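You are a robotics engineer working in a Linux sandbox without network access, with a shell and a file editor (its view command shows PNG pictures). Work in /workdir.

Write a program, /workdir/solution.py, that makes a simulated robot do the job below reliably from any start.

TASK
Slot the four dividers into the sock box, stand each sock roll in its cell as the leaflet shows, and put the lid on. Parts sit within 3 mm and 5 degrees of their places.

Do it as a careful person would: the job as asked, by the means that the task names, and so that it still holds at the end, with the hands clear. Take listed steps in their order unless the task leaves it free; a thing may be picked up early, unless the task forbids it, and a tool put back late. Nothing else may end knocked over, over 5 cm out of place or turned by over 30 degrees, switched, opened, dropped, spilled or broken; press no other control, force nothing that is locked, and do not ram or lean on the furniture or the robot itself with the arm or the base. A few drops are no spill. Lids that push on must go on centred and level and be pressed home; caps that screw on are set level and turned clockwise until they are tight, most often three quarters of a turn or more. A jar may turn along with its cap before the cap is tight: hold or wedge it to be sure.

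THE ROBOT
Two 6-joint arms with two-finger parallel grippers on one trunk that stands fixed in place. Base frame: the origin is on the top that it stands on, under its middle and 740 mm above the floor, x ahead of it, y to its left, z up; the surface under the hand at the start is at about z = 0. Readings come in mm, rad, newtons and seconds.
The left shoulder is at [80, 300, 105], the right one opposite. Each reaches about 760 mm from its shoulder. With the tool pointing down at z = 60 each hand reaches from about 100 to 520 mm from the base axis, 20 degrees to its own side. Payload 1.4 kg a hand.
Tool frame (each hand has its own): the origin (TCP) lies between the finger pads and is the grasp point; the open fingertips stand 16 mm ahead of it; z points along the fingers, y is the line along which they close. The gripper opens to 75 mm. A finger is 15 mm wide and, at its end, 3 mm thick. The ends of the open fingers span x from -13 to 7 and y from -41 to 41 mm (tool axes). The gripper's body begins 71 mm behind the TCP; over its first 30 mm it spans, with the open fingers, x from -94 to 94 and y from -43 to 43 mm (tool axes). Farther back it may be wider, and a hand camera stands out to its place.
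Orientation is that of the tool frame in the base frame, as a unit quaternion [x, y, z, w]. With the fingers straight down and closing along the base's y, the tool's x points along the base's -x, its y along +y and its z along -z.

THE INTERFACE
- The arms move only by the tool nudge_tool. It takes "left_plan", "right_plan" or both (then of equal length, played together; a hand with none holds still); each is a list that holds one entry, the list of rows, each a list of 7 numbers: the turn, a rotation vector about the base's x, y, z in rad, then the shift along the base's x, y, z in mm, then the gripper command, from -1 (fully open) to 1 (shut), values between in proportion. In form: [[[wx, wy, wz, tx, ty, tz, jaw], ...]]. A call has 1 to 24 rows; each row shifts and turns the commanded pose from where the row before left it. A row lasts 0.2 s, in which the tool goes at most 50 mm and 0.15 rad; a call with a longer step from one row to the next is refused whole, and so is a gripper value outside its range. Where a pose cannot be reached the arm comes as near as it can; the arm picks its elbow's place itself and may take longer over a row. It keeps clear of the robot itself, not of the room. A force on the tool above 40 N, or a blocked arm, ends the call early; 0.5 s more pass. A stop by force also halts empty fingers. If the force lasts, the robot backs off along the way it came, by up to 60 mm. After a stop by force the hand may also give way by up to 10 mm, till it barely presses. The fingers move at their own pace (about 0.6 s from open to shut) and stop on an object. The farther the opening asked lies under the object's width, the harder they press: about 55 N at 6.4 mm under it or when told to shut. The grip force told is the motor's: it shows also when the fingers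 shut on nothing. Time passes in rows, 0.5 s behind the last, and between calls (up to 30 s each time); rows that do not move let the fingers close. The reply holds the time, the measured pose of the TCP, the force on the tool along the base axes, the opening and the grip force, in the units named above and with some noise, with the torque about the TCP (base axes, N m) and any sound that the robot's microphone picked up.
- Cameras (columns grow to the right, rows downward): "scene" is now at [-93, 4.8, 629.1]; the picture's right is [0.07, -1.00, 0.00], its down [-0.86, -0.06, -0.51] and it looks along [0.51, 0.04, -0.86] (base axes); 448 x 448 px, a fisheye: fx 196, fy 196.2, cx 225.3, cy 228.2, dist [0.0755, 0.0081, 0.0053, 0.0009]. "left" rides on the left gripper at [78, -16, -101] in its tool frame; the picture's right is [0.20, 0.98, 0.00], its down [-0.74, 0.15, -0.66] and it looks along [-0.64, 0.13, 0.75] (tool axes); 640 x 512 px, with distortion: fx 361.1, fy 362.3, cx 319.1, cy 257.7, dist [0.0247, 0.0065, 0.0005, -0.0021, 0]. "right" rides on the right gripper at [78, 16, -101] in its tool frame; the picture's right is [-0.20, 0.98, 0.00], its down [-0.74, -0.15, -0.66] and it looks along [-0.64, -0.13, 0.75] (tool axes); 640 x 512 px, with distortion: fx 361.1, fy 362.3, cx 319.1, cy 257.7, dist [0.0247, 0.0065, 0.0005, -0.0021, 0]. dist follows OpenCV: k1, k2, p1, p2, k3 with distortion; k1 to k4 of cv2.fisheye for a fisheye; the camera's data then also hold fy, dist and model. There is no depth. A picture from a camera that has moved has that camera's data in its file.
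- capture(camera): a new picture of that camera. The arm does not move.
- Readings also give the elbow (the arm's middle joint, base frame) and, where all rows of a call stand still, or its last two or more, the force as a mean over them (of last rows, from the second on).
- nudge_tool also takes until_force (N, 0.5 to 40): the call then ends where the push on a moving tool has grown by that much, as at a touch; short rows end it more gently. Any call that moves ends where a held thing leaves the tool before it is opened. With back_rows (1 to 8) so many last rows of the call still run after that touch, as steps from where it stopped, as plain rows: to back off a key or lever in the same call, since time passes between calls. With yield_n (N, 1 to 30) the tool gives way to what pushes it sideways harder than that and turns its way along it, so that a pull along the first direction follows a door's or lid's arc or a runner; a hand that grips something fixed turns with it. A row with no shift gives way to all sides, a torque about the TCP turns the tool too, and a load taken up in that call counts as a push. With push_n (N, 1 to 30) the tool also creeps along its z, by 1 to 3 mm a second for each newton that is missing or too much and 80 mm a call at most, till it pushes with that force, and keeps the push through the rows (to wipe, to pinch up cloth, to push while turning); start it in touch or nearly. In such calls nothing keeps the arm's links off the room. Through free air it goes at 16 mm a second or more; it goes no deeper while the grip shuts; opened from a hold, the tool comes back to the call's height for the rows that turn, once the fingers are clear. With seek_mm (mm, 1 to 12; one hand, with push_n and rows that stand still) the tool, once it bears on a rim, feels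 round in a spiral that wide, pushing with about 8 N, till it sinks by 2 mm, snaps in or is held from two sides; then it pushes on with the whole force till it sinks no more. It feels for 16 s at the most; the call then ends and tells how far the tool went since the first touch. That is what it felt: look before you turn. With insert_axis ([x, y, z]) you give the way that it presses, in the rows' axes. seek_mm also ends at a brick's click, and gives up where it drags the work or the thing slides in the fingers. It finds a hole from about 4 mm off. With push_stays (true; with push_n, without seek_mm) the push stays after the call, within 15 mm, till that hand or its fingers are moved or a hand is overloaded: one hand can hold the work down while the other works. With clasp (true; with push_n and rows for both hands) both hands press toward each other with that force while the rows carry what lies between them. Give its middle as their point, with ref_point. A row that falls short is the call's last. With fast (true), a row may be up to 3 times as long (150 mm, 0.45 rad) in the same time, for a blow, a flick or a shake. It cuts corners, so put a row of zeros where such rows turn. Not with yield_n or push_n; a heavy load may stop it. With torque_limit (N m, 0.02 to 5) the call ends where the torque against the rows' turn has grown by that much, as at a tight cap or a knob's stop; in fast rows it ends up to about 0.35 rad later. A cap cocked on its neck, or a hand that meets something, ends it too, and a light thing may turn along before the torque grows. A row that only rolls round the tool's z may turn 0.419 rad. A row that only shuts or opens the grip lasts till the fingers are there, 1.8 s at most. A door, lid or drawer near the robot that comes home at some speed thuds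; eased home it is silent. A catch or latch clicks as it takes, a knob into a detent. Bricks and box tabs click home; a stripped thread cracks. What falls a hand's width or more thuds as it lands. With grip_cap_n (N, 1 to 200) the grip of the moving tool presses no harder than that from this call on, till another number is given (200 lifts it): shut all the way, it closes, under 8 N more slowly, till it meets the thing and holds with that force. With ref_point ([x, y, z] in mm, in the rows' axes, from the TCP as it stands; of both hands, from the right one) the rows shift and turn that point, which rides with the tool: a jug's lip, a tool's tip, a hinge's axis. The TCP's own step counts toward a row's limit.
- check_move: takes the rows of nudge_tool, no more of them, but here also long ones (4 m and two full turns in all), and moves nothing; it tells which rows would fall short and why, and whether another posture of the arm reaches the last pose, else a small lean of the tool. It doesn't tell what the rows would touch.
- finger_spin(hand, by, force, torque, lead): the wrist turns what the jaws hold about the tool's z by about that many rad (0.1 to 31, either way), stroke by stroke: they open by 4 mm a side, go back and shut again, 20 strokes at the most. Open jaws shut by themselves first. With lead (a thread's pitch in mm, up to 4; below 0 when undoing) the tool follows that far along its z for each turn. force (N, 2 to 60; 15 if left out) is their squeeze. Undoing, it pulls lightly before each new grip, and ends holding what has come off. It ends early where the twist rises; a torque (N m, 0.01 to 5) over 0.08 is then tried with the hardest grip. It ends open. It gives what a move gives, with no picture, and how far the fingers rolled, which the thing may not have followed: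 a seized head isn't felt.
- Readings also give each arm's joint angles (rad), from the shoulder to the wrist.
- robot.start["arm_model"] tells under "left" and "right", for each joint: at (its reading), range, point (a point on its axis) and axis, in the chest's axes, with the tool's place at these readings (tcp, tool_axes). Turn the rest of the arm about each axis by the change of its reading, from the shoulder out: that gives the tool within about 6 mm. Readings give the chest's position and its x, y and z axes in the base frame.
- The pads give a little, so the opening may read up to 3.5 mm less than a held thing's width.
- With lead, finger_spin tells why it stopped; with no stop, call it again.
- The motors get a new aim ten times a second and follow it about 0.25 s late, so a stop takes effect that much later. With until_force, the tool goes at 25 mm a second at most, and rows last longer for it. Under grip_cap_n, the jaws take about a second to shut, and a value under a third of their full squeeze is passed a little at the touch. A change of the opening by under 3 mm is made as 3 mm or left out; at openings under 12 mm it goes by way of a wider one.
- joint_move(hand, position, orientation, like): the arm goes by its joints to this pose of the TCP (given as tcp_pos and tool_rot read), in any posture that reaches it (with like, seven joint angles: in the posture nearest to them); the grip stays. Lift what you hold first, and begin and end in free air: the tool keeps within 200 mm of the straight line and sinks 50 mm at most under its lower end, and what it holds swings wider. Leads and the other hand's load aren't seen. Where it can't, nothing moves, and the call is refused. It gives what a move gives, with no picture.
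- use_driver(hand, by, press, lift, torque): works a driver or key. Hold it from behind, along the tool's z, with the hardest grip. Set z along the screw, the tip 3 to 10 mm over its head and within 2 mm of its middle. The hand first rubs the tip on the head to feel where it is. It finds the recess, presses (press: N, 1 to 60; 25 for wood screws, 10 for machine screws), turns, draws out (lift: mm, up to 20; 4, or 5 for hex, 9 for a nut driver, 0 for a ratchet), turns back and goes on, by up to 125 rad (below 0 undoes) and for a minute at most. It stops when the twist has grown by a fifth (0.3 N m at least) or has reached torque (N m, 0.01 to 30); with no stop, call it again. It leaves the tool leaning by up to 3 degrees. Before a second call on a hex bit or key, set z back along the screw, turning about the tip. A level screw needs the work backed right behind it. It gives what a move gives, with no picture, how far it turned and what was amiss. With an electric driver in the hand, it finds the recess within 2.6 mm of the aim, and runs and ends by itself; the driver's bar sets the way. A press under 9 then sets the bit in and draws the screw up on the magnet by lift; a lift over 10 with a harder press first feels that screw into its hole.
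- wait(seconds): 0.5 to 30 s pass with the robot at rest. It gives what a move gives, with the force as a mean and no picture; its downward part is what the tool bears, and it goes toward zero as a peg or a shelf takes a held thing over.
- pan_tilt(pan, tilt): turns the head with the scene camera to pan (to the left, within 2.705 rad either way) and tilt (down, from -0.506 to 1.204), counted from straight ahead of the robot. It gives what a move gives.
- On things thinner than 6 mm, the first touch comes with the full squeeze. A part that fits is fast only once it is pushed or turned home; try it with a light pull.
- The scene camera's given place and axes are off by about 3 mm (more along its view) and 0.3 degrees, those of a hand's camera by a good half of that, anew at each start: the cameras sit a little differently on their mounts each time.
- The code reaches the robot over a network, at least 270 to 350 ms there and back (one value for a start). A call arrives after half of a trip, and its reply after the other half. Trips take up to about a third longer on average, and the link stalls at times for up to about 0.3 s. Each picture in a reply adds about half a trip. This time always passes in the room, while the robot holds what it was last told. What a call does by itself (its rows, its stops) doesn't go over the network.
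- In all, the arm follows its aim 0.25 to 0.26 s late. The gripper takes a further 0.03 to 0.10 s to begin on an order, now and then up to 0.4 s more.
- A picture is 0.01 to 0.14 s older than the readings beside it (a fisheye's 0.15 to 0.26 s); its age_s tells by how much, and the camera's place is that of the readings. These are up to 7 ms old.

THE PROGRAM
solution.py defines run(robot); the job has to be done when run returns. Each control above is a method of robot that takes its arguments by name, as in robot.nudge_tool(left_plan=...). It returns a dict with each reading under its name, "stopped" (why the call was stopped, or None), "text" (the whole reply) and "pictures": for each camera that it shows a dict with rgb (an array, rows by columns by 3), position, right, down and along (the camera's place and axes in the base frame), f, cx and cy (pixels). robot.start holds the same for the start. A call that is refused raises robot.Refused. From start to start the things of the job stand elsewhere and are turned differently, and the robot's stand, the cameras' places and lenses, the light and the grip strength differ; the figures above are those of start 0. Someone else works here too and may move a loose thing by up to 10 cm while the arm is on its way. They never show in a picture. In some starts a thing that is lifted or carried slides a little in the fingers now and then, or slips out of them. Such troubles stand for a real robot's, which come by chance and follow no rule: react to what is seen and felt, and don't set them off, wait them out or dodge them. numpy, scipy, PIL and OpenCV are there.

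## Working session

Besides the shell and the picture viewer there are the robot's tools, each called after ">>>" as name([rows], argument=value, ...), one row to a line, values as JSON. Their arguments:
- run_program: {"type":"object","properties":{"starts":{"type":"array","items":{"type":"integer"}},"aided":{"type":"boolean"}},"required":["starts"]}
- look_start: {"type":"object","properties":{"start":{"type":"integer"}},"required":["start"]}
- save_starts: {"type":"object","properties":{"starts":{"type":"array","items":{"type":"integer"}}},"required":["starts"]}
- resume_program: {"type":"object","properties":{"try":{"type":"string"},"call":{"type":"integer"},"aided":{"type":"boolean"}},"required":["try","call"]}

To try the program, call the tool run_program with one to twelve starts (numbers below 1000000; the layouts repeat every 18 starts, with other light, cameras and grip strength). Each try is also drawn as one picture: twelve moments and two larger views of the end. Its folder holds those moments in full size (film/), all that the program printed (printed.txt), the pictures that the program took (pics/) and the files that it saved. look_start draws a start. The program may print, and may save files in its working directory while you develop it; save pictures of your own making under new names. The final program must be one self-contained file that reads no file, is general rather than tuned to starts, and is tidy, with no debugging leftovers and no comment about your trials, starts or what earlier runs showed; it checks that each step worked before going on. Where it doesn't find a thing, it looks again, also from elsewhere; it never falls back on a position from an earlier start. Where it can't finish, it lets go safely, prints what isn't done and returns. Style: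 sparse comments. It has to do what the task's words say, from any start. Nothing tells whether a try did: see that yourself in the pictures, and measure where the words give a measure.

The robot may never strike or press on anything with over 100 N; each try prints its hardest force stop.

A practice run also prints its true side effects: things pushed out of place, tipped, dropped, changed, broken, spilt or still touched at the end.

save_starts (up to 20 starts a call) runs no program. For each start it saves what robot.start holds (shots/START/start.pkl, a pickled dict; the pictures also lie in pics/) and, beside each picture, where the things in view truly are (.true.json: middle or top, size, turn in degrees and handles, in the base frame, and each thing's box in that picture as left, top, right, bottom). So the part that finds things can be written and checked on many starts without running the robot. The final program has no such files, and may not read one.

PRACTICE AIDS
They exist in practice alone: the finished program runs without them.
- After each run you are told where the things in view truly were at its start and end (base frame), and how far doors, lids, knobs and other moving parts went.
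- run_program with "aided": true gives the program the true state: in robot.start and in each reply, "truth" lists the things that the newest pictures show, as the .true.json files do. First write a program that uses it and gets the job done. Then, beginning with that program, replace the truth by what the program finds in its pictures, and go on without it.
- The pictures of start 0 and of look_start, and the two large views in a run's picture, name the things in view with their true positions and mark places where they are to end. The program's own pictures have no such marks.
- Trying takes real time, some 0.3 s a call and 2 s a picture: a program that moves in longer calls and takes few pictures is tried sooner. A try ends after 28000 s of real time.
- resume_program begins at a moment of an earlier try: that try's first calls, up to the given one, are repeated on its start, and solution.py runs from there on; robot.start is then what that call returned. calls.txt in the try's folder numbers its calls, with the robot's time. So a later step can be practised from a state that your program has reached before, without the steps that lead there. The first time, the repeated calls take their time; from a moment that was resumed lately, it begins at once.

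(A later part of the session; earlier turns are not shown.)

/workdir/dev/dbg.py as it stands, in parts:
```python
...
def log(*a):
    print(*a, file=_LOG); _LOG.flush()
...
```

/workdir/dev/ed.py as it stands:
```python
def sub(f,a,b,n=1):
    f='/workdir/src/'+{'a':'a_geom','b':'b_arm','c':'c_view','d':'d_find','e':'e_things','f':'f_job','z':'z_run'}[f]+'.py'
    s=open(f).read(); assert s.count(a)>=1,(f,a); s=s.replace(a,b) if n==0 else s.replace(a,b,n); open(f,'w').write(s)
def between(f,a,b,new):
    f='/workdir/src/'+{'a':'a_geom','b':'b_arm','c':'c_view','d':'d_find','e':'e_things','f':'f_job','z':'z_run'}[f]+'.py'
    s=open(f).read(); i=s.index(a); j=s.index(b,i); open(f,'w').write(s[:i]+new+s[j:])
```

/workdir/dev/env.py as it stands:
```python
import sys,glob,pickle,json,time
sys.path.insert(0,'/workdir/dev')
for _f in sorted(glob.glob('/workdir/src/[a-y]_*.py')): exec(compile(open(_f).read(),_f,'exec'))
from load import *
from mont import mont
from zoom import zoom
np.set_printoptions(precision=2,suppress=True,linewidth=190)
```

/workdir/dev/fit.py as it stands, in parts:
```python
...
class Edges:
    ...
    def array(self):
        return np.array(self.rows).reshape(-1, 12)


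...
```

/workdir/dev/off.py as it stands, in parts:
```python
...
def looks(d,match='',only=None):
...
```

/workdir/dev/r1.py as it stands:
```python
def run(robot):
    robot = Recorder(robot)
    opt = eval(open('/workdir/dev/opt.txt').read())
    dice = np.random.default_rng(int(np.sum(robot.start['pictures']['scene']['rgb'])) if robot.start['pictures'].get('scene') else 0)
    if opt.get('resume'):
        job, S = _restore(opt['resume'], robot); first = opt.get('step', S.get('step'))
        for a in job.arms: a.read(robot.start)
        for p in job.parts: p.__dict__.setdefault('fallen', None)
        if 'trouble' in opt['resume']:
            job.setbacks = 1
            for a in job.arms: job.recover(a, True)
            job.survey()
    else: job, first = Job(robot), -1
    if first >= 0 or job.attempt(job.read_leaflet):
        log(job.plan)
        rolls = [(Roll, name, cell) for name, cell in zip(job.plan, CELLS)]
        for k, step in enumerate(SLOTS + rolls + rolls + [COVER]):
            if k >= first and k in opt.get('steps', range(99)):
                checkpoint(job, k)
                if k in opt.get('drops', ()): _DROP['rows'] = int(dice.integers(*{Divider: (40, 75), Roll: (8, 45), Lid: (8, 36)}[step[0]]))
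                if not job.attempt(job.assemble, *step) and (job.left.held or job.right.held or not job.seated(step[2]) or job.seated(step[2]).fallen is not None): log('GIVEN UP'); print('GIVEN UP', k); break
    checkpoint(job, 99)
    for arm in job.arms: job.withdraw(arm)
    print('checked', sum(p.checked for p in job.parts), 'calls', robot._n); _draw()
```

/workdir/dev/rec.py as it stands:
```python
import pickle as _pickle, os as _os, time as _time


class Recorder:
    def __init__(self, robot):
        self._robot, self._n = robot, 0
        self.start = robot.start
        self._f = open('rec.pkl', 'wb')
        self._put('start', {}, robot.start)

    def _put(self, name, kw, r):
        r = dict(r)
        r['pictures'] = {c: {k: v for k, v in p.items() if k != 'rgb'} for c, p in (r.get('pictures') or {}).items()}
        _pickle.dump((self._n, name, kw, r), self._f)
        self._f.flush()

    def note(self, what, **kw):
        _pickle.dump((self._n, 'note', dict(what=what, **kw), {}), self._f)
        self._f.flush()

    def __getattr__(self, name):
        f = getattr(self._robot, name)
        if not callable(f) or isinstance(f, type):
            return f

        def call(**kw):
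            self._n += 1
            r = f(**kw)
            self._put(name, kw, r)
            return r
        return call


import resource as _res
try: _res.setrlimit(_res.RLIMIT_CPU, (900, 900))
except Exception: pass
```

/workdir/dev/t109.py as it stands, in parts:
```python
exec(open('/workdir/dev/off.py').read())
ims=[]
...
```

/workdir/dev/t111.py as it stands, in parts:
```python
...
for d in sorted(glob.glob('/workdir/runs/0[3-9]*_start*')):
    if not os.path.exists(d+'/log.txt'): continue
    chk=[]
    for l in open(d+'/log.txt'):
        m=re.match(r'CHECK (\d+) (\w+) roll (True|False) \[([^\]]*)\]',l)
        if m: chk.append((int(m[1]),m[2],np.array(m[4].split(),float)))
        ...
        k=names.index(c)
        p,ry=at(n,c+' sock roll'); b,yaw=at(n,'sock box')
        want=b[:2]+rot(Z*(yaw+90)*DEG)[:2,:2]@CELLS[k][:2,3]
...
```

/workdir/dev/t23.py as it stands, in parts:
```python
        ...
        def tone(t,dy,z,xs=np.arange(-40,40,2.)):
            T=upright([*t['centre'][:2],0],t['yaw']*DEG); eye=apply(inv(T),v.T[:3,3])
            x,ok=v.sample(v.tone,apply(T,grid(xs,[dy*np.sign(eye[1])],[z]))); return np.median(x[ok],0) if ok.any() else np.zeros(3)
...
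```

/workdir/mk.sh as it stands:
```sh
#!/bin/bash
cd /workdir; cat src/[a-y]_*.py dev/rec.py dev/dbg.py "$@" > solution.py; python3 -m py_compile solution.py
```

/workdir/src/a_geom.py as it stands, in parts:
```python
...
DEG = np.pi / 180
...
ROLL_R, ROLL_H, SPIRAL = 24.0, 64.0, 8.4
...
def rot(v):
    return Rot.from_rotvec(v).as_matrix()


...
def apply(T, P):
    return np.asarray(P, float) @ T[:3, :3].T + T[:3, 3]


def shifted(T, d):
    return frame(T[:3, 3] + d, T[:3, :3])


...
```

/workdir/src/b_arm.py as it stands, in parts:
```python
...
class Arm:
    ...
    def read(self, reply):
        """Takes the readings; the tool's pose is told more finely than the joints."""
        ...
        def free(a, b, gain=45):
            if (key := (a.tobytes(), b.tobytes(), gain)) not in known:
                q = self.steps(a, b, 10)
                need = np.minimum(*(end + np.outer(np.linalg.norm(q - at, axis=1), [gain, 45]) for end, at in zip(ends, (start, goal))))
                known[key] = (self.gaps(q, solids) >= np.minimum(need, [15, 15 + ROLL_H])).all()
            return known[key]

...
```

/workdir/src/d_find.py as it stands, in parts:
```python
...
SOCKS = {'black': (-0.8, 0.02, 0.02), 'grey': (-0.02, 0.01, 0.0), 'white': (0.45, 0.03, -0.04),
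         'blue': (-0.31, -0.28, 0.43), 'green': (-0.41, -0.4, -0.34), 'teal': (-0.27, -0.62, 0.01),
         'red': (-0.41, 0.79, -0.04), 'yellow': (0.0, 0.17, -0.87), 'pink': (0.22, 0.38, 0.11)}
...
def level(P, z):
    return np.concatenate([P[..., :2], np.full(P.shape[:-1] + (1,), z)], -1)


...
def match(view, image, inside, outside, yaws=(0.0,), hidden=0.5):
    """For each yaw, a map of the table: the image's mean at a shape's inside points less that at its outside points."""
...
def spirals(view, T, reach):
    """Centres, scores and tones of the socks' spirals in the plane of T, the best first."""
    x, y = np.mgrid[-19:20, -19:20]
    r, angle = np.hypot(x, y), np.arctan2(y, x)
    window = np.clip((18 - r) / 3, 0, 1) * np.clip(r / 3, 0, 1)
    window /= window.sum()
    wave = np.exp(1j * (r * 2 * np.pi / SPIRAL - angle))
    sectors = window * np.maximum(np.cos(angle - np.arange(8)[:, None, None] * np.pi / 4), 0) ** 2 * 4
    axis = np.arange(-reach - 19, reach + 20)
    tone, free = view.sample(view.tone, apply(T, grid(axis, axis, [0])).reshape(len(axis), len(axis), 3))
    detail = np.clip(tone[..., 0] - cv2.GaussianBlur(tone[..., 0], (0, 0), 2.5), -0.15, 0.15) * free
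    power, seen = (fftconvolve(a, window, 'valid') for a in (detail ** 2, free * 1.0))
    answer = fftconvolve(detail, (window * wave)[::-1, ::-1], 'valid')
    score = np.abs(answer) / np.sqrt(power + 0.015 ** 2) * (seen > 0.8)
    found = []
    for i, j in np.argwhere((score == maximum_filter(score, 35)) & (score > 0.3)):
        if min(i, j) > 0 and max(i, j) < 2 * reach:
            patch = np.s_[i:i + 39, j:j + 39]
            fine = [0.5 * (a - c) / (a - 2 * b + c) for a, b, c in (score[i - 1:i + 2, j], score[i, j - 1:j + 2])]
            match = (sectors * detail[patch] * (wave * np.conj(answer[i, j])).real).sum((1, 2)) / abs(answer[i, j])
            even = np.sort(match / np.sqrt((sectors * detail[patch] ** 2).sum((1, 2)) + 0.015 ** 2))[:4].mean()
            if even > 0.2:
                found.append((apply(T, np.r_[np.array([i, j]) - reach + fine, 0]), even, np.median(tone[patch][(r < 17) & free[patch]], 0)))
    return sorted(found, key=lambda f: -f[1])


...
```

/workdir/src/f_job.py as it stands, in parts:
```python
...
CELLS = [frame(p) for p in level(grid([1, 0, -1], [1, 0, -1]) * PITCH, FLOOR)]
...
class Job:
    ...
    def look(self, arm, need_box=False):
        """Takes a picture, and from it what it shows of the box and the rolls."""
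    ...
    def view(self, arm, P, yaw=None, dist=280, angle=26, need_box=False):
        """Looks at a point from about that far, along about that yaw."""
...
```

```bash
cd /workdir && cat > dev/t112.py <<'EOF'
exec(open('/workdir/dev/off.py').read())
import re
names=list(SOCKS); rows=[]
for d in sorted(glob.glob('/workdir/runs/049_start*'))+sorted(glob.glob('/workdir/runs/044_start*'))[:8]:
    chk={}
    for l in open(d+'/log.txt'):
        m=re.match(r'CHECK (\d+) (\w+) roll (True|False) \[([^\]]*)\]',l)
        if m: chk[int(m[1])]=m[2]
    for n,tag,job,arm in looks(d,'stands',set(chk)):
        k=names.index(chk[n]); view=job.look(arm); T=job.box@CELLS[k]
        f=spirals(view,shifted(T,Z*ROLL_H),25)
        tr={t['name']:t for t in job.truth}
        if not f or 'sock box' not in tr: continue
        b,yaw=np.array(tr['sock box']['centre']),tr['sock box']['yaw']
        R=rot(Z*(yaw+90)*DEG)[:2,:2]
        e=np.array(tr[chk[n]+' sock roll']['centre'])[:2]-b[:2]-R@CELLS[k][:2,3]
        p=f[0][0]; v=(p-view.T[:3,3]); v=v[:2]/-v[2]
        rows.append((k,*(e-(p-T[:3,3])[:2]),*v,f[0][2][0],tr[chk[n]+' sock roll']['yaw']*DEG))
R=np.array(rows); np.save('/tmp/rolls3.npy',R)
D,v,t=R[:,1:3],R[:,3:5],R[:,5]
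c,s=np.cos(R[:,6]),np.sin(R[:,6])
A=np.r_[np.c_[v[:,0],v[:,0]*t,c,-s],np.c_[v[:,1],v[:,1]*t,s,c]]; y=np.r_[D[:,0],D[:,1]]
x=np.linalg.lstsq(A,y,rcond=None)[0]; print(len(R),x,y.std(),(y-A@x).std(),(y-A[:,:2]@x[:2]).std())
for k in range(9):
    m=R[:,0]==k; print(names[k],t[m].mean().round(2),t[m].std().round(2),D[m].mean(0),(D-v*(x[0]+x[1]*t)[:,None])[m].mean(0))
EOF
time python3 dev/t112.py
```

```text
382 [ 0.71  1.28 -0.19 -0.21] 0.5227471621067249 0.36470274039099837 0.4135784931588438
black -1.0 0.06 [-0.62 -0.16] [-0.13 -0.03]
grey -0.24 0.04 [0.65 0.07] [0.31 0.09]
white 0.24 0.05 [ 0.75 -0.24] [-0.1   0.09]
blue -0.53 0.07 [ 0.25 -0.16] [ 0.22 -0.16]
green -0.62 0.06 [-0.12  0.26] [-0.06  0.25]
teal -0.48 0.06 [0.22 0.29] [0.15 0.33]
red -0.65 0.07 [ 0.15 -0.36] [ 0.22 -0.33]
yellow -0.21 0.06 [ 0.19 -0.13] [-0.07 -0.08]
pink 0.05 0.06 [ 0.58 -0.28] [0.17 0.04]
real	1m12.674s
user	1m55.545s
sys	0m6.:00s
```

```bash
cd /workdir && python3 - <<'EOF'
import sys; sys.path.insert(0,'/workdir/dev')
from ed import *
sub('d',"""                found.append((apply(T, np.r_[np.array([i, j]) - reach + fine, 0]), even, np.median(tone[patch][(r < 17) & free[patch]], 0)))
""","""                p, colour = apply(T, np.r_[np.array([i, j]) - reach + fine, 0]), np.median(tone[patch][(r < 17) & free[patch]], 0)
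                ray, depth = p - view.T[:3, 3], 0.7 + 1.3 * colour[0]  # the lighter the sock, the deeper its groove shows
                found.append((p - level(ray, 0) * depth / ray[2], even, colour))
""")
EOF
python3 dev/t112.py; grep -h -A12 TROUBLE runs/049_start151/log.txt | cut -c1-200 | head -40; cat dev/fakeall.sh
```

```text
382 [ 0.01 -0.02 -0.19 -0.21] 0.41307308929393177 0.36470437340155837 0.4135860427204325
black -1.0 0.06 [-0.11 -0.03] [-0.13 -0.03]
grey -0.24 0.04 [0.32 0.09] [0.32 0.09]
white 0.24 0.05 [-0.1   0.09] [-0.1   0.09]
blue -0.53 0.07 [ 0.24 -0.16] [ 0.22 -0.16]
green -0.62 0.06 [-0.05  0.25] [-0.06  0.25]
teal -0.48 0.06 [0.16 0.32] [0.15 0.33]
red -0.65 0.07 [ 0.23 -0.32] [ 0.22 -0.33]
yellow -0.21 0.06 [-0.06 -0.08] [-0.07 -0.08]
pink 0.05 0.06 [0.17 0.04] [0.17 0.04]
TROUBLE 314 Trouble('the white roll is not where it was') attempt:1698/assemble:1658/take:1263/locate:1245
323 left  find_rolls:1521                box ok hits 113 share 1.00 strain  0.5 moved [-0.3 -0.1  0. ] tcp [141.5 125.1 144.6] w 74.6 rolls 7
     choose left white roll [172.5  83.5   0. ] cost 42 [-3.   3.  52.3] (yaw -45 lean 30) (yaw -30 lean 30) t 0.4
325 left  take:1263                      box ok hits 121 share 0.92 strain  0.4 moved [0.  0.1 0. ] tcp [151.7 104.7 112.7] w 74.6 rolls 7
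     glide 328 take:1265/grasp:1278 z 82.3 left [ 0.4 -0.  -0.1  0.5 -0.4 -0.2] F [-0.9 -0.9  2.2]
     settle take:1265/grasp:1278 calls 0 from [ 0.4 -0.  -0.1  0.5 -0.4 -0.2] to [ 0.4 -0.  -0.1  0.5 -0.4 -0.2] F [-0.9 -0.9  2.2]
     settle take:1265/grasp:1278 calls 2 from [ 0.5 -0.   0.1  0.1 -1.2 -0.5] to [ 0.2  0.3  0.2  0.1 -0.5  0.2] F [ 0.2 -0.2  1.5]
336 left  carry:1335                     box ok hits  63 share 1.00 strain  0.3 moved [-0.  -0.3 -0.3] tcp [399.9 192.6 147.7] w 46.9 rolls 6
     glide 338 carry:1338 z 60.7 left [-0.2 -0.1  0.1 -0.6  0.  -0.2] F [-0.4  0.3  2. ]
     glide 339 carry:1338 z 58.2 left [-0.2 -0.1  0.1 -0.2  0.4 -0.2] F [-1.   0.8  3.5]
     glide 340 carry:1338 z 55.7 left [-0.2 -0.1  0.1  0.3  0.8  1.1] F [1.6 0.2 8.5]
     glide 341 carry:1338 z 53.8 left [-0.2 -0.1  0.1  1.2  0.6  2.3] F [-6.3  1.8 11.2]
     sink carry:1338 left -1.9 F [-6.3  1.8 11.2]
#!/bin/bash
export OMP_NUM_THREADS=1 OPENBLAS_NUM_THREADS=1; cd /workdir
printf '%s\n' "$@" | xargs -P2 -I{} sh -c 'python3 dev/fake.py {} > /tmp/f{}.txt 2>&1'
for k in "$@"; do echo "$k: $(grep -c 'release.*in box' /tmp/f$k.txt) in box, $(grep -c 'on table' /tmp/f$k.txt) on table; $(grep -v FAKE /tmp/f$k.txt | grep . | tail -2 | tr '\n' ' ' | cut -c1-160)"; grep TROUBLE /tmp/fake$k/log.txt | head -4 | cut -c1-200; done
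```

```bash
cd /workdir && grep -n "hand_over\|take_lying\|CHECK\|TROUBLE\|TRACE" runs/048_start143/log.txt | cut -c1-260 | head -90
```

```text
2:CHECKPOINT call 6 step 3 cpu 2
5:TRACE 10 short divider from [186.2 533.    0. ] 44 to [160.6 542.7   9.1] yaw 43.7 tilt 96.8 true [([325.0, 236.0, 30.0], 180.0, 0), ([159.0, 540.0, 9.0], -136.0, 93)] cpu 7.0
9: 22 left  take_lying:1442                box ok hits  87 share 1.00 strain  2.2 moved [-1.2 -0.4 -0.3] tcp [ 86.2 448.6 176.9] w 75.0 rolls 5
10:     fit take_lying:1443: hits 170 share 0.86 strain 1.7 d [ 4.5 -0.2  0.3  1.   3.6 -1.4] sd [0.8 0.1 0.2 0.3 0.6 0.1]
11:     glide 26 take_lying:1455 z 61.6 left [ 0.   0.1  0.1  0.5 -1.4  0.4] F [-0.8 -0.8  1.5]
12:     settle take_lying:1455 calls 2 from [ 0.   0.1  0.1  0.5 -1.4  0.4] to [-0.   0.1 -0.2 -0.  -0.8 -0.3] F [0.6 3.4 1.4]
13:     settle take_lying:1455 calls 0 from [ 0.1 -0.  -0.1 -0.6  0.3 -0.3] to [ 0.1 -0.  -0.1 -0.6  0.3 -0.3] F [-0.3 -0.9  2.4]
14:     glide 30 take_lying:1456 z 28.6 left [ 0.   0.2 -0.1  0.6  0.  -0.2] F [0.6 0.2 1.8]
15:     glide 31 take_lying:1456 z 26.6 left [ 0.1 -0.  -0.1 -1.4  0.5 -1.3] F [ 1.6  4.9 -0.5]
16:     glide 32 take_lying:1456 z 24.6 left [ 0.1  0.3  0.2  2.1 -0.9  0.6] F [0.  1.2 1.1]
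17:     glide 33 take_lying:1456 z 22.6 left [ 0.1  0.  -0.2 -0.2  1.1 -0.8] F [0.1 1.5 0.9]
18:     glide 34 take_lying:1456 z 20.6 left [-0.1  0.1 -0.   0.4  0.4 -0.3] F [ 0.7 -3.9 -0.3]
19:     glide 35 take_lying:1456 z 18.6 left [ 0.1  0.1 -0.1 -0.6 -0.4 -0.2] F [ 1.9  0.7 -0.6]
20:     glide 36 take_lying:1456 z 16.6 left [ 0.   0.2 -0.1  0.6  0.6  0.2] F [-0.5 -0.5  2.3]
21:     glide 37 take_lying:1456 z 14.6 left [ 0.1  0.1  0.  -0.2 -0.5  1.5] F [1.8 2.8 7.7]
22:     glide 38 take_lying:1456 z 12.6 left [ 0.1 -0.1 -0.2  0.2  1.3  2.6] F [-2.5 -0.2 16.5]
23:     glide 39 take_lying:1456 z 10.6 left [ 0.1 -0.  -0.  -0.6  0.3  4.5] F [ 2.2  3.6 20.4]
24:     sink take_lying:1456 left -4.5 F [ 2.2  3.6 20.4]
25:     glide 42 take_lying:1458 z 36.3 left [-0.  -0.  -0.   1.1  0.8 -0.2] F [-0.2  0.8 -3.4]
26:TROUBLE 43 Trouble('left arm stopped: stopped in row 5 (left hand): the held thing left the tool; the commanded pose is now the measured one') attempt:1698/assemble:1664/stand_up:1485/take_lying:1459/rise:424/follow:370/send:347
29:TRACE 54 short divider from [182.1 523.6   0. ] 44 to [160.8 546.2   9.2] yaw 44.0 tilt 97.2 true [([325.0, 236.0, 30.0], 180.0, 0), ([159.0, 544.0, 9.0], -136.0, 93)] cpu 6.6
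30: 56 left  take_lying:1442                box ok hits  50 share 1.00 strain  2.4 moved [-1.  -0.8 -0.5] tcp [ 91.4 459.4 141.1] w 74.8 rolls 5
31:     fit take_lying:1443: hits 169 share 0.85 strain 3.0 d [ 6.   0.3 -0.1  1.5  4.6 -0.5] sd [0.8 0.1 0.2 0.3 0.5 0.1]
32:     glide 60 take_lying:1455 z 61.1 left [ 0.   0.2  0.1 -1.  -0.3 -0.6] F [-0.9 -1.8  1.1]
33:     settle take_lying:1455 calls 0 from [ 0.   0.2  0.1 -1.  -0.3 -0.6] to [ 0.   0.2  0.1 -1.  -0.3 -0.6] F [-0.9 -1.8  1.1]
34:     settle take_lying:1455 calls 0 from [ 0.2  0.2  0.1 -0.  -0.4 -0.5] to [ 0.2  0.2  0.1 -0.  -0.4 -0.5] F [ 0.  -0.7  2.3]
35:     glide 62 take_lying:1456 z 28.1 left [-0.   0.1 -0.  -0.1 -0.4 -0.5] F [0.6 0.  2.3]
36:     glide 63 take_lying:1456 z 26.1 left [ 0.1 -0.  -0.  -0.4  0.1 -0.8] F [0.7 3.8 1.3]
37:     glide 64 take_lying:1456 z 24.1 left [-0.1 -0.   0.1  0.2  1.  -0.4] F [0.  1.  1.3]
38:     glide 65 take_lying:1456 z 22.1 left [-0.  -0.2  0.1 -1.2 -0.3 -1. ] F [-0.7 -2.2 -1. ]
39:     glide 66 take_lying:1456 z 20.1 left [-0.   0.  -0.   0.4  0.6  0.1] F [-1.5 -2.2  1.1]
40:     glide 67 take_lying:1456 z 18.1 left [ 0.1  0.1  0.1  0.4 -0.3 -0.7] F [0.6 0.7 1.5]
41:     glide 68 take_lying:1456 z 16.1 left [-0.1  0.1  0.1 -0.   0.1  0.1] F [0.5 0.4 4. ]
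42:     glide 69 take_lying:1456 z 14.1 left [ 0.2 -0.1 -0.1 -0.2 -0.1  1.6] F [0.7 0.3 9.4]
43:     glide 70 take_lying:1456 z 12.1 left [ 0.1 -0.1 -0.1 -0.5  0.3  3.2] F [ 2.   4.4 14.9]
44:     glide 71 take_lying:1456 z 10.3 left [ 0.1 -0.1 -0.  -0.9 -0.1  4.6] F [ 2.2  4.4 20.9]
45:     sink take_lying:1456 left -4.2 F [ 2.2  4.4 20.9]
46:     glide 74 take_lying:1458 z 36.0 left [ 0.  -0.2  0.  -0.1  0.9 -0.5] F [-1.1  0.6 -3.8]
47: 80 right hand_over:1470                 box ok hits 151 share 0.89 strain  3.0 moved [-0.1 -0.7 -2.4] tcp [278.1  25.  149.5] w 50.0 rolls 5
48:     fit hand_over:1472: hits 91 share 0.52 strain 5.5 d [-3.3  1.  -0.2  0.1 -3.  -0.8] sd [0.3 0.2 0.1 1.  0.1 0.5]
49:     fit hand_over:1472: hits 148 share 0.84 strain 3.2 d [-1.2 -0.7  0.1  6.1 -2.2  4.2] sd [0.2 0.6 0.1 2.8 0.2 1.7]
50:     fit hand_over:1472: hits 120 share 0.68 strain 4.7 d [-1.1  2.3 -0.2 -3.1 -2.1  5.6] sd [0.2 0.4 0.1 4.2 0.3 1.7]
51:     fit hand_over:1472: hits 140 share 0.80 strain 17.6 d [-5.9  0.2 -0.   2.9 -1.8  6.6] sd [0.2 0.4 0.1 2.8 0.1 1.4]
52:     fit hand_over:1472: hits 52 share 0.30 strain 7.8 d [ 0.6 -1.4 -2.3  7.1 -0.2  7.8] sd [0.3 0.6 0.1 3.8 0.2 2.3]
53:     glide 81 hand_over:1474 z 175.4 left [ 0.1 -0.3 -0.3  0.8  1.7 -0.5] F [-3.1 -4.3 -0.5]
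54:     settle hand_over:1475 calls 5 from [ 0.1 -0.3 -0.3  0.8  1.7 -0.5] to [-0.7 -0.5 -0.7 -1.2  3.2 -0.5] F [-0.6 -0.3  4.1]
55:     glide 91 hand_over:1479 z 212.1 left [ 0.3  0.1 -0.   0.3 -0.4 -0.4] F [ 1.4  1.8 -3.9]
56: 97 left  hand_over:1470                 box ok hits  76 share 0.97 strain  0.8 moved [-0.5 -1.   0.1] tcp [339.  203.8 204.5] w 50.0 rolls 5
57:     fit hand_over:1472: hits 208 share 0.85 strain 2.7 d [-0.2  1.8  0.3  1.9 -0.9  4.9] sd [0.2 0.5 0.1 1.1 0.2 2.5]
58:     fit hand_over:1472: hits 193 share 0.79 strain 1.8 d [-0.4  1.7  0.3  3.3 -0.6  1.1] sd [0.1 0.8 0.1 1.6 0.2 1.9]
59:     fit hand_over:1472: hits 215 share 0.88 strain 9.1 d [-0.6  3.3  0.5 -9.2 -0.2 -4. ] sd [0.1 0.2 0.  0.8 0.1 0.8]
60:     fit hand_over:1472: hits 181 share 0.74 strain 2.3 d [-0.2 -1.2 -0.  -1.6 -1.   6.2] sd [0.1 0.7 0.1 1.9 0.2 2. ]
61:     fit hand_over:1472: hits 197 share 0.80 strain 14.4 d [ -1.    2.4   0.4 -13.4   0.2 -10.1] sd [0.2 0.5 0.1 2.7 0.2 1.9]
62:     glide 98 hand_over:1474 z 180.8 left [-0.4  0.1 -0.2 -1.   0.8  0.4] F [-1.8  3.9 -3.1]
63:     settle hand_over:1475 calls 5 from [-0.4  0.1 -0.2 -1.   0.8  0.4] to [-0.   0.1  0.3 -1.7 -0.5 -0. ] F [ 1.1 -3.6  3. ]
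64:     glide 108 hand_over:1479 z 239.6 left [-1.  -0.6  0.2 -0.1  2.5  1.3] F [2.1 2.8 0.8]
97:CHECK 142 short divider True [-0.  -0.   1.4] [ 0.   0.2 -0. ]
98:CHECKPOINT call 142 step 99 cpu 19
```

```bash
cd /workdir && sed -i "s/{Divider: (40, 75), /{Divider: opt.get('rows', (40, 75)), /" dev/r1.py && echo "dict(steps=[0,1,2,3], drops=[0,2], rows=(8,36))" > dev/opt.txt && ./mk.sh dev/r1.py
```

```text
(no output)
```

>>> run_program(starts=[160,161,162,163,164,165,166,168], aided=true)

```text
start 160: the program ran to its end; ended at 291 s after 100 calls; force stops 0; side effects: none; picture: runs/050_start160/film.png
truly, at the start (base frame, mm): long divider middle [532.0, 444.0, 32.0], turned -135.0 degrees; short divider middle [484.0, 492.0, 32.0], turned -135.0 degrees; long divider middle [613.0, 428.0, 24.0], turned -119.0 degrees; short divider middle [508.0, 468.0, 32.0], turned -135.0 degrees; black sock roll middle [108.0, 87.0, 32.0], turned -92.0 degrees; grey sock roll middle [-61.0, -71.0, 32.0], turned -18.0 degrees; white sock roll middle [288.0, -30.0, 32.0], turned 155.0 degrees; blue sock roll middle [364.0, -90.0, 32.0], turned -143.0 degrees; green sock roll middle [221.0, -79.0, 32.0], turned 65.0 degrees; teal sock roll middle [201.0, -198.0, 32.0], turned 18.0 degrees; red sock roll middle [565.0, 136.0, 32.0], turned -159.0 degrees; yellow sock roll middle [20.0, 169.0, 32.0], turned 74.0 degrees; pink sock roll middle [123.0, -160.0, 32.0], turned 179.0 degrees; sock box lid middle [783.0, 250.0, 18.0], turned -20.0 degrees; leaflet middle [498.0, -181.0, 133.0], turned -134.0 degrees; sock box middle [357.0, 180.0, 40.0], turned -135.0 degrees
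truly, at the end (base frame, mm): long divider middle [524.0, 311.0, 52.0], turned -152.0 degrees; short divider middle [484.0, 492.0, 32.0], turned -135.0 degrees; long divider middle [614.0, 425.0, 6.0], turned -132.0 degrees; short divider middle [508.0, 468.0, 32.0], turned -135.0 degrees; black sock roll middle [108.0, 87.0, 32.0], turned -92.0 degrees; grey sock roll middle [-61.0, -71.0, 32.0], turned -18.0 degrees; white sock roll middle [288.0, -30.0, 32.0], turned 155.0 degrees; blue sock roll middle [364.0, -90.0, 32.0], turned -143.0 degrees; green sock roll middle [221.0, -79.0, 32.0], turned 65.0 degrees; teal sock roll middle [201.0, -198.0, 32.0], turned 18.0 degrees; red sock roll middle [565.0, 136.0, 32.0], turned -159.0 degrees; yellow sock roll middle [20.0, 169.0, 32.0], turned 74.0 degrees; pink sock roll middle [123.0, -160.0, 32.0], turned 179.0 degrees; sock box lid middle [783.0, 250.0, 18.0], turned -20.0 degrees
Setback: forced drop
Setback: the long divider has slipped out and is not seen
Setback: the long divider has slipped out and is not seen
Setback: the long divider has slipped out and is not seen
Setback: the long divider has slipped out and is not seen
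Setback: the long divider has slipped out and is not seen
GIVEN UP 0
checked 0 calls 100

start 161: the program ran to its end; ended at 447 s after 199 calls; force stops 0; side effects: none; picture: runs/050_start161/film.png
truly, at the start (base frame, mm): long divider middle [262.0, 580.0, 32.0], turned -90.0 degrees; short divider middle [194.0, 590.0, 32.0], turned -90.0 degrees; long divider middle [327.0, 594.0, 24.0], turned -91.0 degrees; short divider middle [228.0, 590.0, 32.0], turned -90.0 degrees; black sock roll middle [296.0, -39.0, 32.0], turned -79.0 degrees; grey sock roll middle [218.0, -90.0, 32.0], turned 119.0 degrees; white sock roll middle [502.0, 199.0, 32.0], turned -99.0 degrees; blue sock roll middle [370.0, -199.0, 32.0], turned -148.0 degrees; green sock roll middle [493.0, -82.0, 32.0], turned -79.0 degrees; teal sock roll middle [267.0, 93.0, 32.0], turned 153.0 degrees; red sock roll middle [385.0, 24.0, 32.0], turned -103.0 degrees; yellow sock roll middle [145.0, 239.0, 32.0], turned 23.0 degrees; pink sock roll middle [80.0, 97.0, 32.0], turned -115.0 degrees; sock box lid middle [490.0, 688.0, 18.0], turned -83.0 degrees; sock box middle [325.0, 280.0, 40.0], turned -90.0 degrees; leaflet middle [667.0, 194.0, 133.0], turned -92.0 degrees
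truly, at the end (base frame, mm): long divider middle [362.0, 281.0, 30.0], turned 90.0 degrees; short divider middle [194.0, 590.0, 32.0], turned -90.0 degrees; long divider middle [358.0, 505.0, 11.0], turned -148.0 degrees; short divider middle [228.0, 590.0, 32.0], turned -90.0 degrees; black sock roll middle [296.0, -39.0, 32.0], turned -79.0 degrees; grey sock roll middle [218.0, -90.0, 32.0], turned 119.0 degrees; white sock roll middle [502.0, 199.0, 32.0], turned -99.0 degrees; blue sock roll middle [370.0, -199.0, 32.0], turned -148.0 degrees; green sock roll middle [493.0, -82.0, 32.0], turned -79.0 degrees; teal sock roll middle [267.0, 93.0, 32.0], turned 153.0 degrees; red sock roll middle [385.0, 24.0, 32.0], turned -103.0 degrees; yellow sock roll middle [145.0, 239.0, 32.0], turned 23.0 degrees; pink sock roll middle [80.0, 97.0, 32.0], turned -115.0 degrees; sock box lid middle [490.0, 688.0, 18.0], turned -83.0 degrees
Setback: forced drop
Setback: the long divider has slipped out and is not seen
Setback: the long divider has slipped out and is not seen
Setback: no grasp on the long divider
Setback: no grasp on the long divider
Setback: the long divider was not found
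Setback: the long divider was not found
Setback: the long divider is not where it was
Setback: the long divider was not found
GIVEN UP 1
checked 1 calls 199

start 162: the program ran to its end; ended at 495 s after 214 calls; force stops 0; side effects: none; picture: runs/050_start162/film.png
truly, at the start (base frame, mm): long divider middle [343.0, 561.0, 24.0], turned -97.0 degrees; short divider middle [194.0, 590.0, 32.0], turned -90.0 degrees; long divider middle [308.0, 587.0, 32.0], turned -90.0 degrees; short divider middle [228.0, 590.0, 32.0], turned -90.0 degrees; black sock roll middle [381.0, -106.0, 32.0], turned 164.0 degrees; grey sock roll middle [108.0, -95.0, 32.0], turned -12.0 degrees; white sock roll middle [511.0, 271.0, 32.0], turned 48.0 degrees; blue sock roll middle [340.0, 82.0, 32.0], turned 107.0 degrees; green sock roll middle [481.0, 101.0, 32.0], turned -173.0 degrees; teal sock roll middle [128.0, 141.0, 32.0], turned 153.0 degrees; red sock roll middle [331.0, -13.0, 32.0], turned 38.0 degrees; yellow sock roll middle [529.0, -90.0, 32.0], turned 135.0 degrees; pink sock roll middle [442.0, -182.0, 32.0], turned -91.0 degrees; sock box lid middle [552.0, 682.0, 18.0], turned -12.0 degrees; sock box middle [325.0, 280.0, 40.0], turned -90.0 degrees; leaflet middle [670.0, 206.0, 133.0], turned -92.0 degrees
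truly, at the end (base frame, mm): long divider middle [338.0, 564.0, 2.0], turned -93.0 degrees; short divider middle [194.0, 590.0, 32.0], turned -90.0 degrees; long divider middle [362.0, 281.0, 30.0], turned -90.0 degrees; short divider middle [228.0, 590.0, 32.0], turned -90.0 degrees; black sock roll middle [381.0, -106.0, 32.0], turned 164.0 degrees; grey sock roll middle [108.0, -95.0, 32.0], turned -12.0 degrees; white sock roll middle [511.0, 271.0, 32.0], turned 48.0 degrees; blue sock roll middle [340.0, 82.0, 32.0], turned 107.0 degrees; green sock roll middle [481.0, 101.0, 32.0], turned -173.0 degrees; teal sock roll middle [128.0, 141.0, 32.0], turned 153.0 degrees; red sock roll middle [331.0, -13.0, 32.0], turned 38.0 degrees; yellow sock roll middle [529.0, -90.0, 32.0], turned 135.0 degrees; pink sock roll middle [442.0, -182.0, 32.0], turned -91.0 degrees; sock box lid middle [552.0, 682.0, 18.0], turned -12.0 degrees
Setback: forced drop
Setback: the long divider is not where it was
Setback: the long divider was not found
Setback: the long divider was not found
Setback: the long divider was not found
Setback: the long divider was not found
Setback: the long divider was not found
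GIVEN UP 1
checked 1 calls 214

start 163: the program ran to its end; ended at 322 s after 126 calls; force stops 0; side effects: none; picture: runs/050_start163/film.png
truly, at the start (base frame, mm): long divider middle [324.0, 433.0, 24.0], turned -89.0 degrees; short divider middle [194.0, 390.0, 32.0], turned -90.0 degrees; long divider middle [296.0, 390.0, 32.0], turned -90.0 degrees; short divider middle [228.0, 390.0, 32.0], turned -90.0 degrees; black sock roll middle [116.0, -93.0, 32.0], turned 47.0 degrees; grey sock roll middle [119.0, 73.0, 32.0], turned 40.0 degrees; white sock roll middle [563.0, -268.0, 32.0], turned 83.0 degrees; blue sock roll middle [194.0, -439.0, 32.0], turned -82.0 degrees; green sock roll middle [276.0, -404.0, 32.0], turned 30.0 degrees; teal sock roll middle [507.0, 100.0, 32.0], turned 170.0 degrees; red sock roll middle [455.0, -216.0, 32.0], turned -162.0 degrees; yellow sock roll middle [357.0, -210.0, 32.0], turned 72.0 degrees; pink sock roll middle [349.0, -117.0, 32.0], turned -59.0 degrees; sock box lid middle [481.0, 429.0, 18.0], turned -91.0 degrees; sock box middle [325.0, 80.0, 40.0], turned -90.0 degrees; leaflet middle [678.0, 22.0, 133.0], turned -90.0 degrees
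truly, at the end (base frame, mm): long divider middle [348.0, 430.0, 2.0], turned -92.0 degrees; short divider middle [194.0, 390.0, 32.0], turned -90.0 degrees; long divider middle [304.0, 389.0, 31.0], turned -104.0 degrees; short divider middle [228.0, 390.0, 32.0], turned -90.0 degrees; black sock roll middle [116.0, -93.0, 32.0], turned 47.0 degrees; grey sock roll middle [119.0, 73.0, 32.0], turned 40.0 degrees; white sock roll middle [563.0, -268.0, 32.0], turned 83.0 degrees; blue sock roll middle [194.0, -439.0, 32.0], turned -82.0 degrees; green sock roll middle [276.0, -404.0, 32.0], turned 30.0 degrees; teal sock roll middle [507.0, 100.0, 32.0], turned 170.0 degrees; red sock roll middle [455.0, -216.0, 32.0], turned -162.0 degrees; yellow sock roll middle [357.0, -210.0, 32.0], turned 72.0 degrees; pink sock roll middle [349.0, -117.0, 32.0], turned -59.0 degrees; sock box lid middle [482.0, 429.0, 18.0], turned -91.0 degrees
Setback: forced drop
Setback: the long divider is not in the fingers
Setback: the long divider has slipped out and is not seen
Setback: the long divider was not found
Setback: the long divider was not found
Setback: the long divider was not found
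GIVEN UP 0
checked 0 calls 126

start 164: the program ran to its end; ended at 815 s after 356 calls; force stops 0; side effects: none; picture: runs/050_start164/film.png
truly, at the start (base frame, mm): long divider middle [329.0, 642.0, 24.0], turned -87.0 degrees; short divider middle [194.0, 590.0, 32.0], turned -90.0 degrees; long divider middle [296.0, 590.0, 32.0], turned -90.0 degrees; short divider middle [228.0, 590.0, 32.0], turned -90.0 degrees; black sock roll middle [126.0, 54.0, 32.0], turned 146.0 degrees; grey sock roll middle [48.0, -146.0, 32.0], turned 95.0 degrees; white sock roll middle [360.0, 61.0, 32.0], turned 29.0 degrees; blue sock roll middle [440.0, -52.0, 32.0], turned -151.0 degrees; green sock roll middle [454.0, 94.0, 32.0], turned 84.0 degrees; teal sock roll middle [488.0, 24.0, 32.0], turned -102.0 degrees; red sock roll middle [283.0, -167.0, 32.0], turned 86.0 degrees; yellow sock roll middle [114.0, 172.0, 32.0], turned -163.0 degrees; pink sock roll middle [452.0, -188.0, 32.0], turned 161.0 degrees; sock box lid middle [498.0, 611.0, 18.0], turned 85.0 degrees; sock box middle [325.0, 280.0, 40.0], turned -90.0 degrees; leaflet middle [665.0, 238.0, 133.0], turned -90.0 degrees
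truly, at the end (base frame, mm): long divider middle [288.0, 280.0, 30.0], turned -90.0 degrees; short divider middle [325.0, 237.0, 30.0], turned 0.0 degrees; long divider middle [362.0, 280.0, 30.0], turned -90.0 degrees; short divider middle [326.0, 324.0, 30.0], turned -180.0 degrees; black sock roll middle [126.0, 54.0, 32.0], turned 146.0 degrees; grey sock roll middle [48.0, -146.0, 32.0], turned 95.0 degrees; white sock roll middle [360.0, 61.0, 32.0], turned 29.0 degrees; blue sock roll middle [440.0, -52.0, 32.0], turned -151.0 degrees; green sock roll middle [454.0, 94.0, 32.0], turned 84.0 degrees; teal sock roll middle [488.0, 24.0, 32.0], turned -102.0 degrees; red sock roll middle [283.0, -167.0, 32.0], turned 86.0 degrees; yellow sock roll middle [114.0, 172.0, 32.0], turned -163.0 degrees; pink sock roll middle [452.0, -188.0, 32.0], turned 161.0 degrees; sock box lid middle [498.0, 611.0, 18.0], turned 85.0 degrees
Setback: forced drop
Setback: forced drop
Setback: the short divider has slipped out and is not seen
checked 4 calls 356

start 165: the program ran to its end; ended at 621 s after 253 calls; force stops 0; side effects: none; picture: runs/050_start165/film.png
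truly, at the start (base frame, mm): long divider middle [169.0, 473.0, 24.0], turned -90.0 degrees; short divider middle [194.0, 490.0, 32.0], turned -90.0 degrees; long divider middle [347.0, 468.0, 24.0], turned -99.0 degrees; short divider middle [228.0, 490.0, 32.0], turned -90.0 degrees; black sock roll middle [142.0, -233.0, 32.0], turned 60.0 degrees; grey sock roll middle [340.0, -40.0, 32.0], turned -101.0 degrees; white sock roll middle [313.0, -194.0, 32.0], turned 42.0 degrees; blue sock roll middle [100.0, -55.0, 32.0], turned 4.0 degrees; green sock roll middle [467.0, -193.0, 32.0], turned 29.0 degrees; teal sock roll middle [432.0, -93.0, 32.0], turned 108.0 degrees; red sock roll middle [275.0, -359.0, 32.0], turned -62.0 degrees; yellow sock roll middle [143.0, 26.0, 32.0], turned -142.0 degrees; pink sock roll middle [249.0, -66.0, 32.0], turned 58.0 degrees; sock box lid middle [568.0, 528.0, 18.0], turned -112.0 degrees; sock box middle [325.0, 180.0, 40.0], turned -90.0 degrees; leaflet middle [659.0, 101.0, 133.0], turned -89.0 degrees
truly, at the end (base frame, mm): long divider middle [288.0, 180.0, 30.0], turned 90.0 degrees; short divider middle [332.0, 399.0, 24.0], turned -140.0 degrees; long divider middle [362.0, 181.0, 30.0], turned 90.0 degrees; short divider middle [228.0, 490.0, 32.0], turned -90.0 degrees; black sock roll middle [142.0, -233.0, 32.0], turned 60.0 degrees; grey sock roll middle [340.0, -40.0, 32.0], turned -101.0 degrees; white sock roll middle [313.0, -194.0, 32.0], turned 42.0 degrees; blue sock roll middle [100.0, -55.0, 32.0], turned 4.0 degrees; green sock roll middle [467.0, -193.0, 32.0], turned 29.0 degrees; teal sock roll middle [432.0, -93.0, 32.0], turned 108.0 degrees; red sock roll middle [275.0, -359.0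, 32.0], turned -62.0 degrees; yellow sock roll middle [143.0, 26.0, 32.0], turned -142.0 degrees; pink sock roll middle [249.0, -66.0, 32.0], turned 58.0 degrees; sock box lid middle [568.0, 528.0, 18.0], turned -112.0 degrees
Setback: forced drop
Setback: forced drop
Setback: the short divider has slipped out and is not seen
Setback: the short divider has slipped out and is not seen
Setback: the short divider has slipped out and is not seen
Setback: the short divider is not in the fingers
Setback: the short divider has slipped out and is not seen
GIVEN UP 2
checked 2 calls 253

start 166: the program ran to its end; ended at 877 s after 405 calls; force stops 0; side effects: none; picture: runs/050_start166/film.png
truly, at the start (base frame, mm): long divider middle [351.0, 619.0, 24.0], turned -94.0 degrees; short divider middle [194.0, 590.0, 32.0], turned -90.0 degrees; long divider middle [316.0, 610.0, 24.0], turned -88.0 degrees; short divider middle [228.0, 590.0, 32.0], turned -90.0 degrees; black sock roll middle [95.0, -62.0, 32.0], turned 21.0 degrees; grey sock roll middle [527.0, -201.0, 32.0], turned 95.0 degrees; white sock roll middle [313.0, -228.0, 32.0], turned 100.0 degrees; blue sock roll middle [132.0, 126.0, 32.0], turned -169.0 degrees; green sock roll middle [363.0, 11.0, 32.0], turned 179.0 degrees; teal sock roll middle [526.0, -89.0, 32.0], turned 45.0 degrees; red sock roll middle [494.0, 232.0, 32.0], turned -177.0 degrees; yellow sock roll middle [199.0, -17.0, 32.0], turned -94.0 degrees; pink sock roll middle [290.0, 53.0, 32.0], turned -39.0 degrees; sock box lid middle [550.0, 676.0, 18.0], turned -71.0 degrees; sock box middle [325.0, 280.0, 40.0], turned -90.0 degrees; leaflet middle [654.0, 217.0, 133.0], turned -88.0 degrees
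truly, at the end (base frame, mm): long divider middle [288.0, 280.0, 30.0], turned -90.0 degrees; short divider middle [284.0, 85.0, 24.0], turned 171.0 degrees; long divider middle [362.0, 280.0, 30.0], turned -90.0 degrees; short divider middle [325.0, 236.0, 30.0], turned -180.0 degrees; black sock roll middle [95.0, -62.0, 32.0], turned 21.0 degrees; grey sock roll middle [527.0, -201.0, 32.0], turned 95.0 degrees; white sock roll middle [313.0, -228.0, 32.0], turned 100.0 degrees; blue sock roll middle [132.0, 126.0, 32.0], turned -169.0 degrees; green sock roll middle [363.0, 11.0, 32.0], turned 179.0 degrees; teal sock roll middle [526.0, -89.0, 32.0], turned 45.0 degrees; red sock roll middle [494.0, 232.0, 32.0], turned -177.0 degrees; yellow sock roll middle [199.0, -17.0, 32.0], turned -94.0 degrees; pink sock roll middle [290.0, 52.0, 32.0], turned -40.0 degrees; sock box lid middle [556.0, 680.0, 18.0], turned -71.0 degrees
Setback: forced drop
Setback: the long divider has slipped out and is not seen
Setback: the long divider has slipped out and is not seen
Setback: the long divider is not in the fingers
Setback: the long divider has slipped out and is not seen
Setback: forced drop
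Setback: the short divider has slipped out and is not seen
Setback: the short divider has slipped out and is not seen
Setback: the short divider was not found
Setback: the short divider was not found
Setback: the short divider was not found
Setback: the short divider was not found
Setback: the short divider was not found
Setback: the short divider was not found
GIVEN UP 3
checked 3 calls 405

start 168: the program ran to its end; ended at 743 s after 331 calls; force stops 0; side effects: none; picture: runs/050_start168/film.png
truly, at the start (base frame, mm): long divider middle [169.0, 593.0, 24.0], turned -90.0 degrees; short divider middle [194.0, 590.0, 32.0], turned -90.0 degrees; long divider middle [351.0, 567.0, 24.0], turned -95.0 degrees; short divider middle [228.0, 590.0, 32.0], turned -90.0 degrees; black sock roll middle [94.0, -31.0, 32.0], turned 74.0 degrees; grey sock roll middle [463.0, 20.0, 32.0], turned -165.0 degrees; white sock roll middle [477.0, -101.0, 32.0], turned -155.0 degrees; blue sock roll middle [160.0, 319.0, 32.0], turned 46.0 degrees; green sock roll middle [516.0, -214.0, 32.0], turned 62.0 degrees; teal sock roll middle [120.0, 193.0, 32.0], turned -118.0 degrees; red sock roll middle [343.0, -145.0, 32.0], turned -45.0 degrees; yellow sock roll middle [240.0, -54.0, 32.0], turned 172.0 degrees; pink sock roll middle [497.0, 97.0, 32.0], turned -160.0 degrees; sock box lid middle [592.0, 621.0, 18.0], turned -176.0 degrees; sock box middle [325.0, 280.0, 40.0], turned -90.0 degrees; leaflet middle [647.0, 192.0, 133.0], turned -88.0 degrees
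truly, at the end (base frame, mm): long divider middle [288.0, 280.0, 30.0], turned -90.0 degrees; short divider middle [325.0, 236.0, 30.0], turned 0.0 degrees; long divider middle [362.0, 280.0, 30.0], turned 90.0 degrees; short divider middle [325.0, 324.0, 30.0], turned -180.0 degrees; black sock roll middle [94.0, -31.0, 32.0], turned 74.0 degrees; grey sock roll middle [463.0, 20.0, 32.0], turned -165.0 degrees; white sock roll middle [477.0, -101.0, 32.0], turned -155.0 degrees; blue sock roll middle [160.0, 319.0, 32.0], turned 46.0 degrees; green sock roll middle [516.0, -214.0, 32.0], turned 62.0 degrees; teal sock roll middle [120.0, 193.0, 32.0], turned -118.0 degrees; red sock roll middle [343.0, -145.0, 32.0], turned -45.0 degrees; yellow sock roll middle [240.0, -54.0, 32.0], turned 172.0 degrees; pink sock roll middle [497.0, 97.0, 32.0], turned -160.0 degrees; sock box lid middle [592.0, 621.0, 18.0], turned -176.0 degrees
Setback: forced drop
Setback: forced drop
checked 4 calls 331
```

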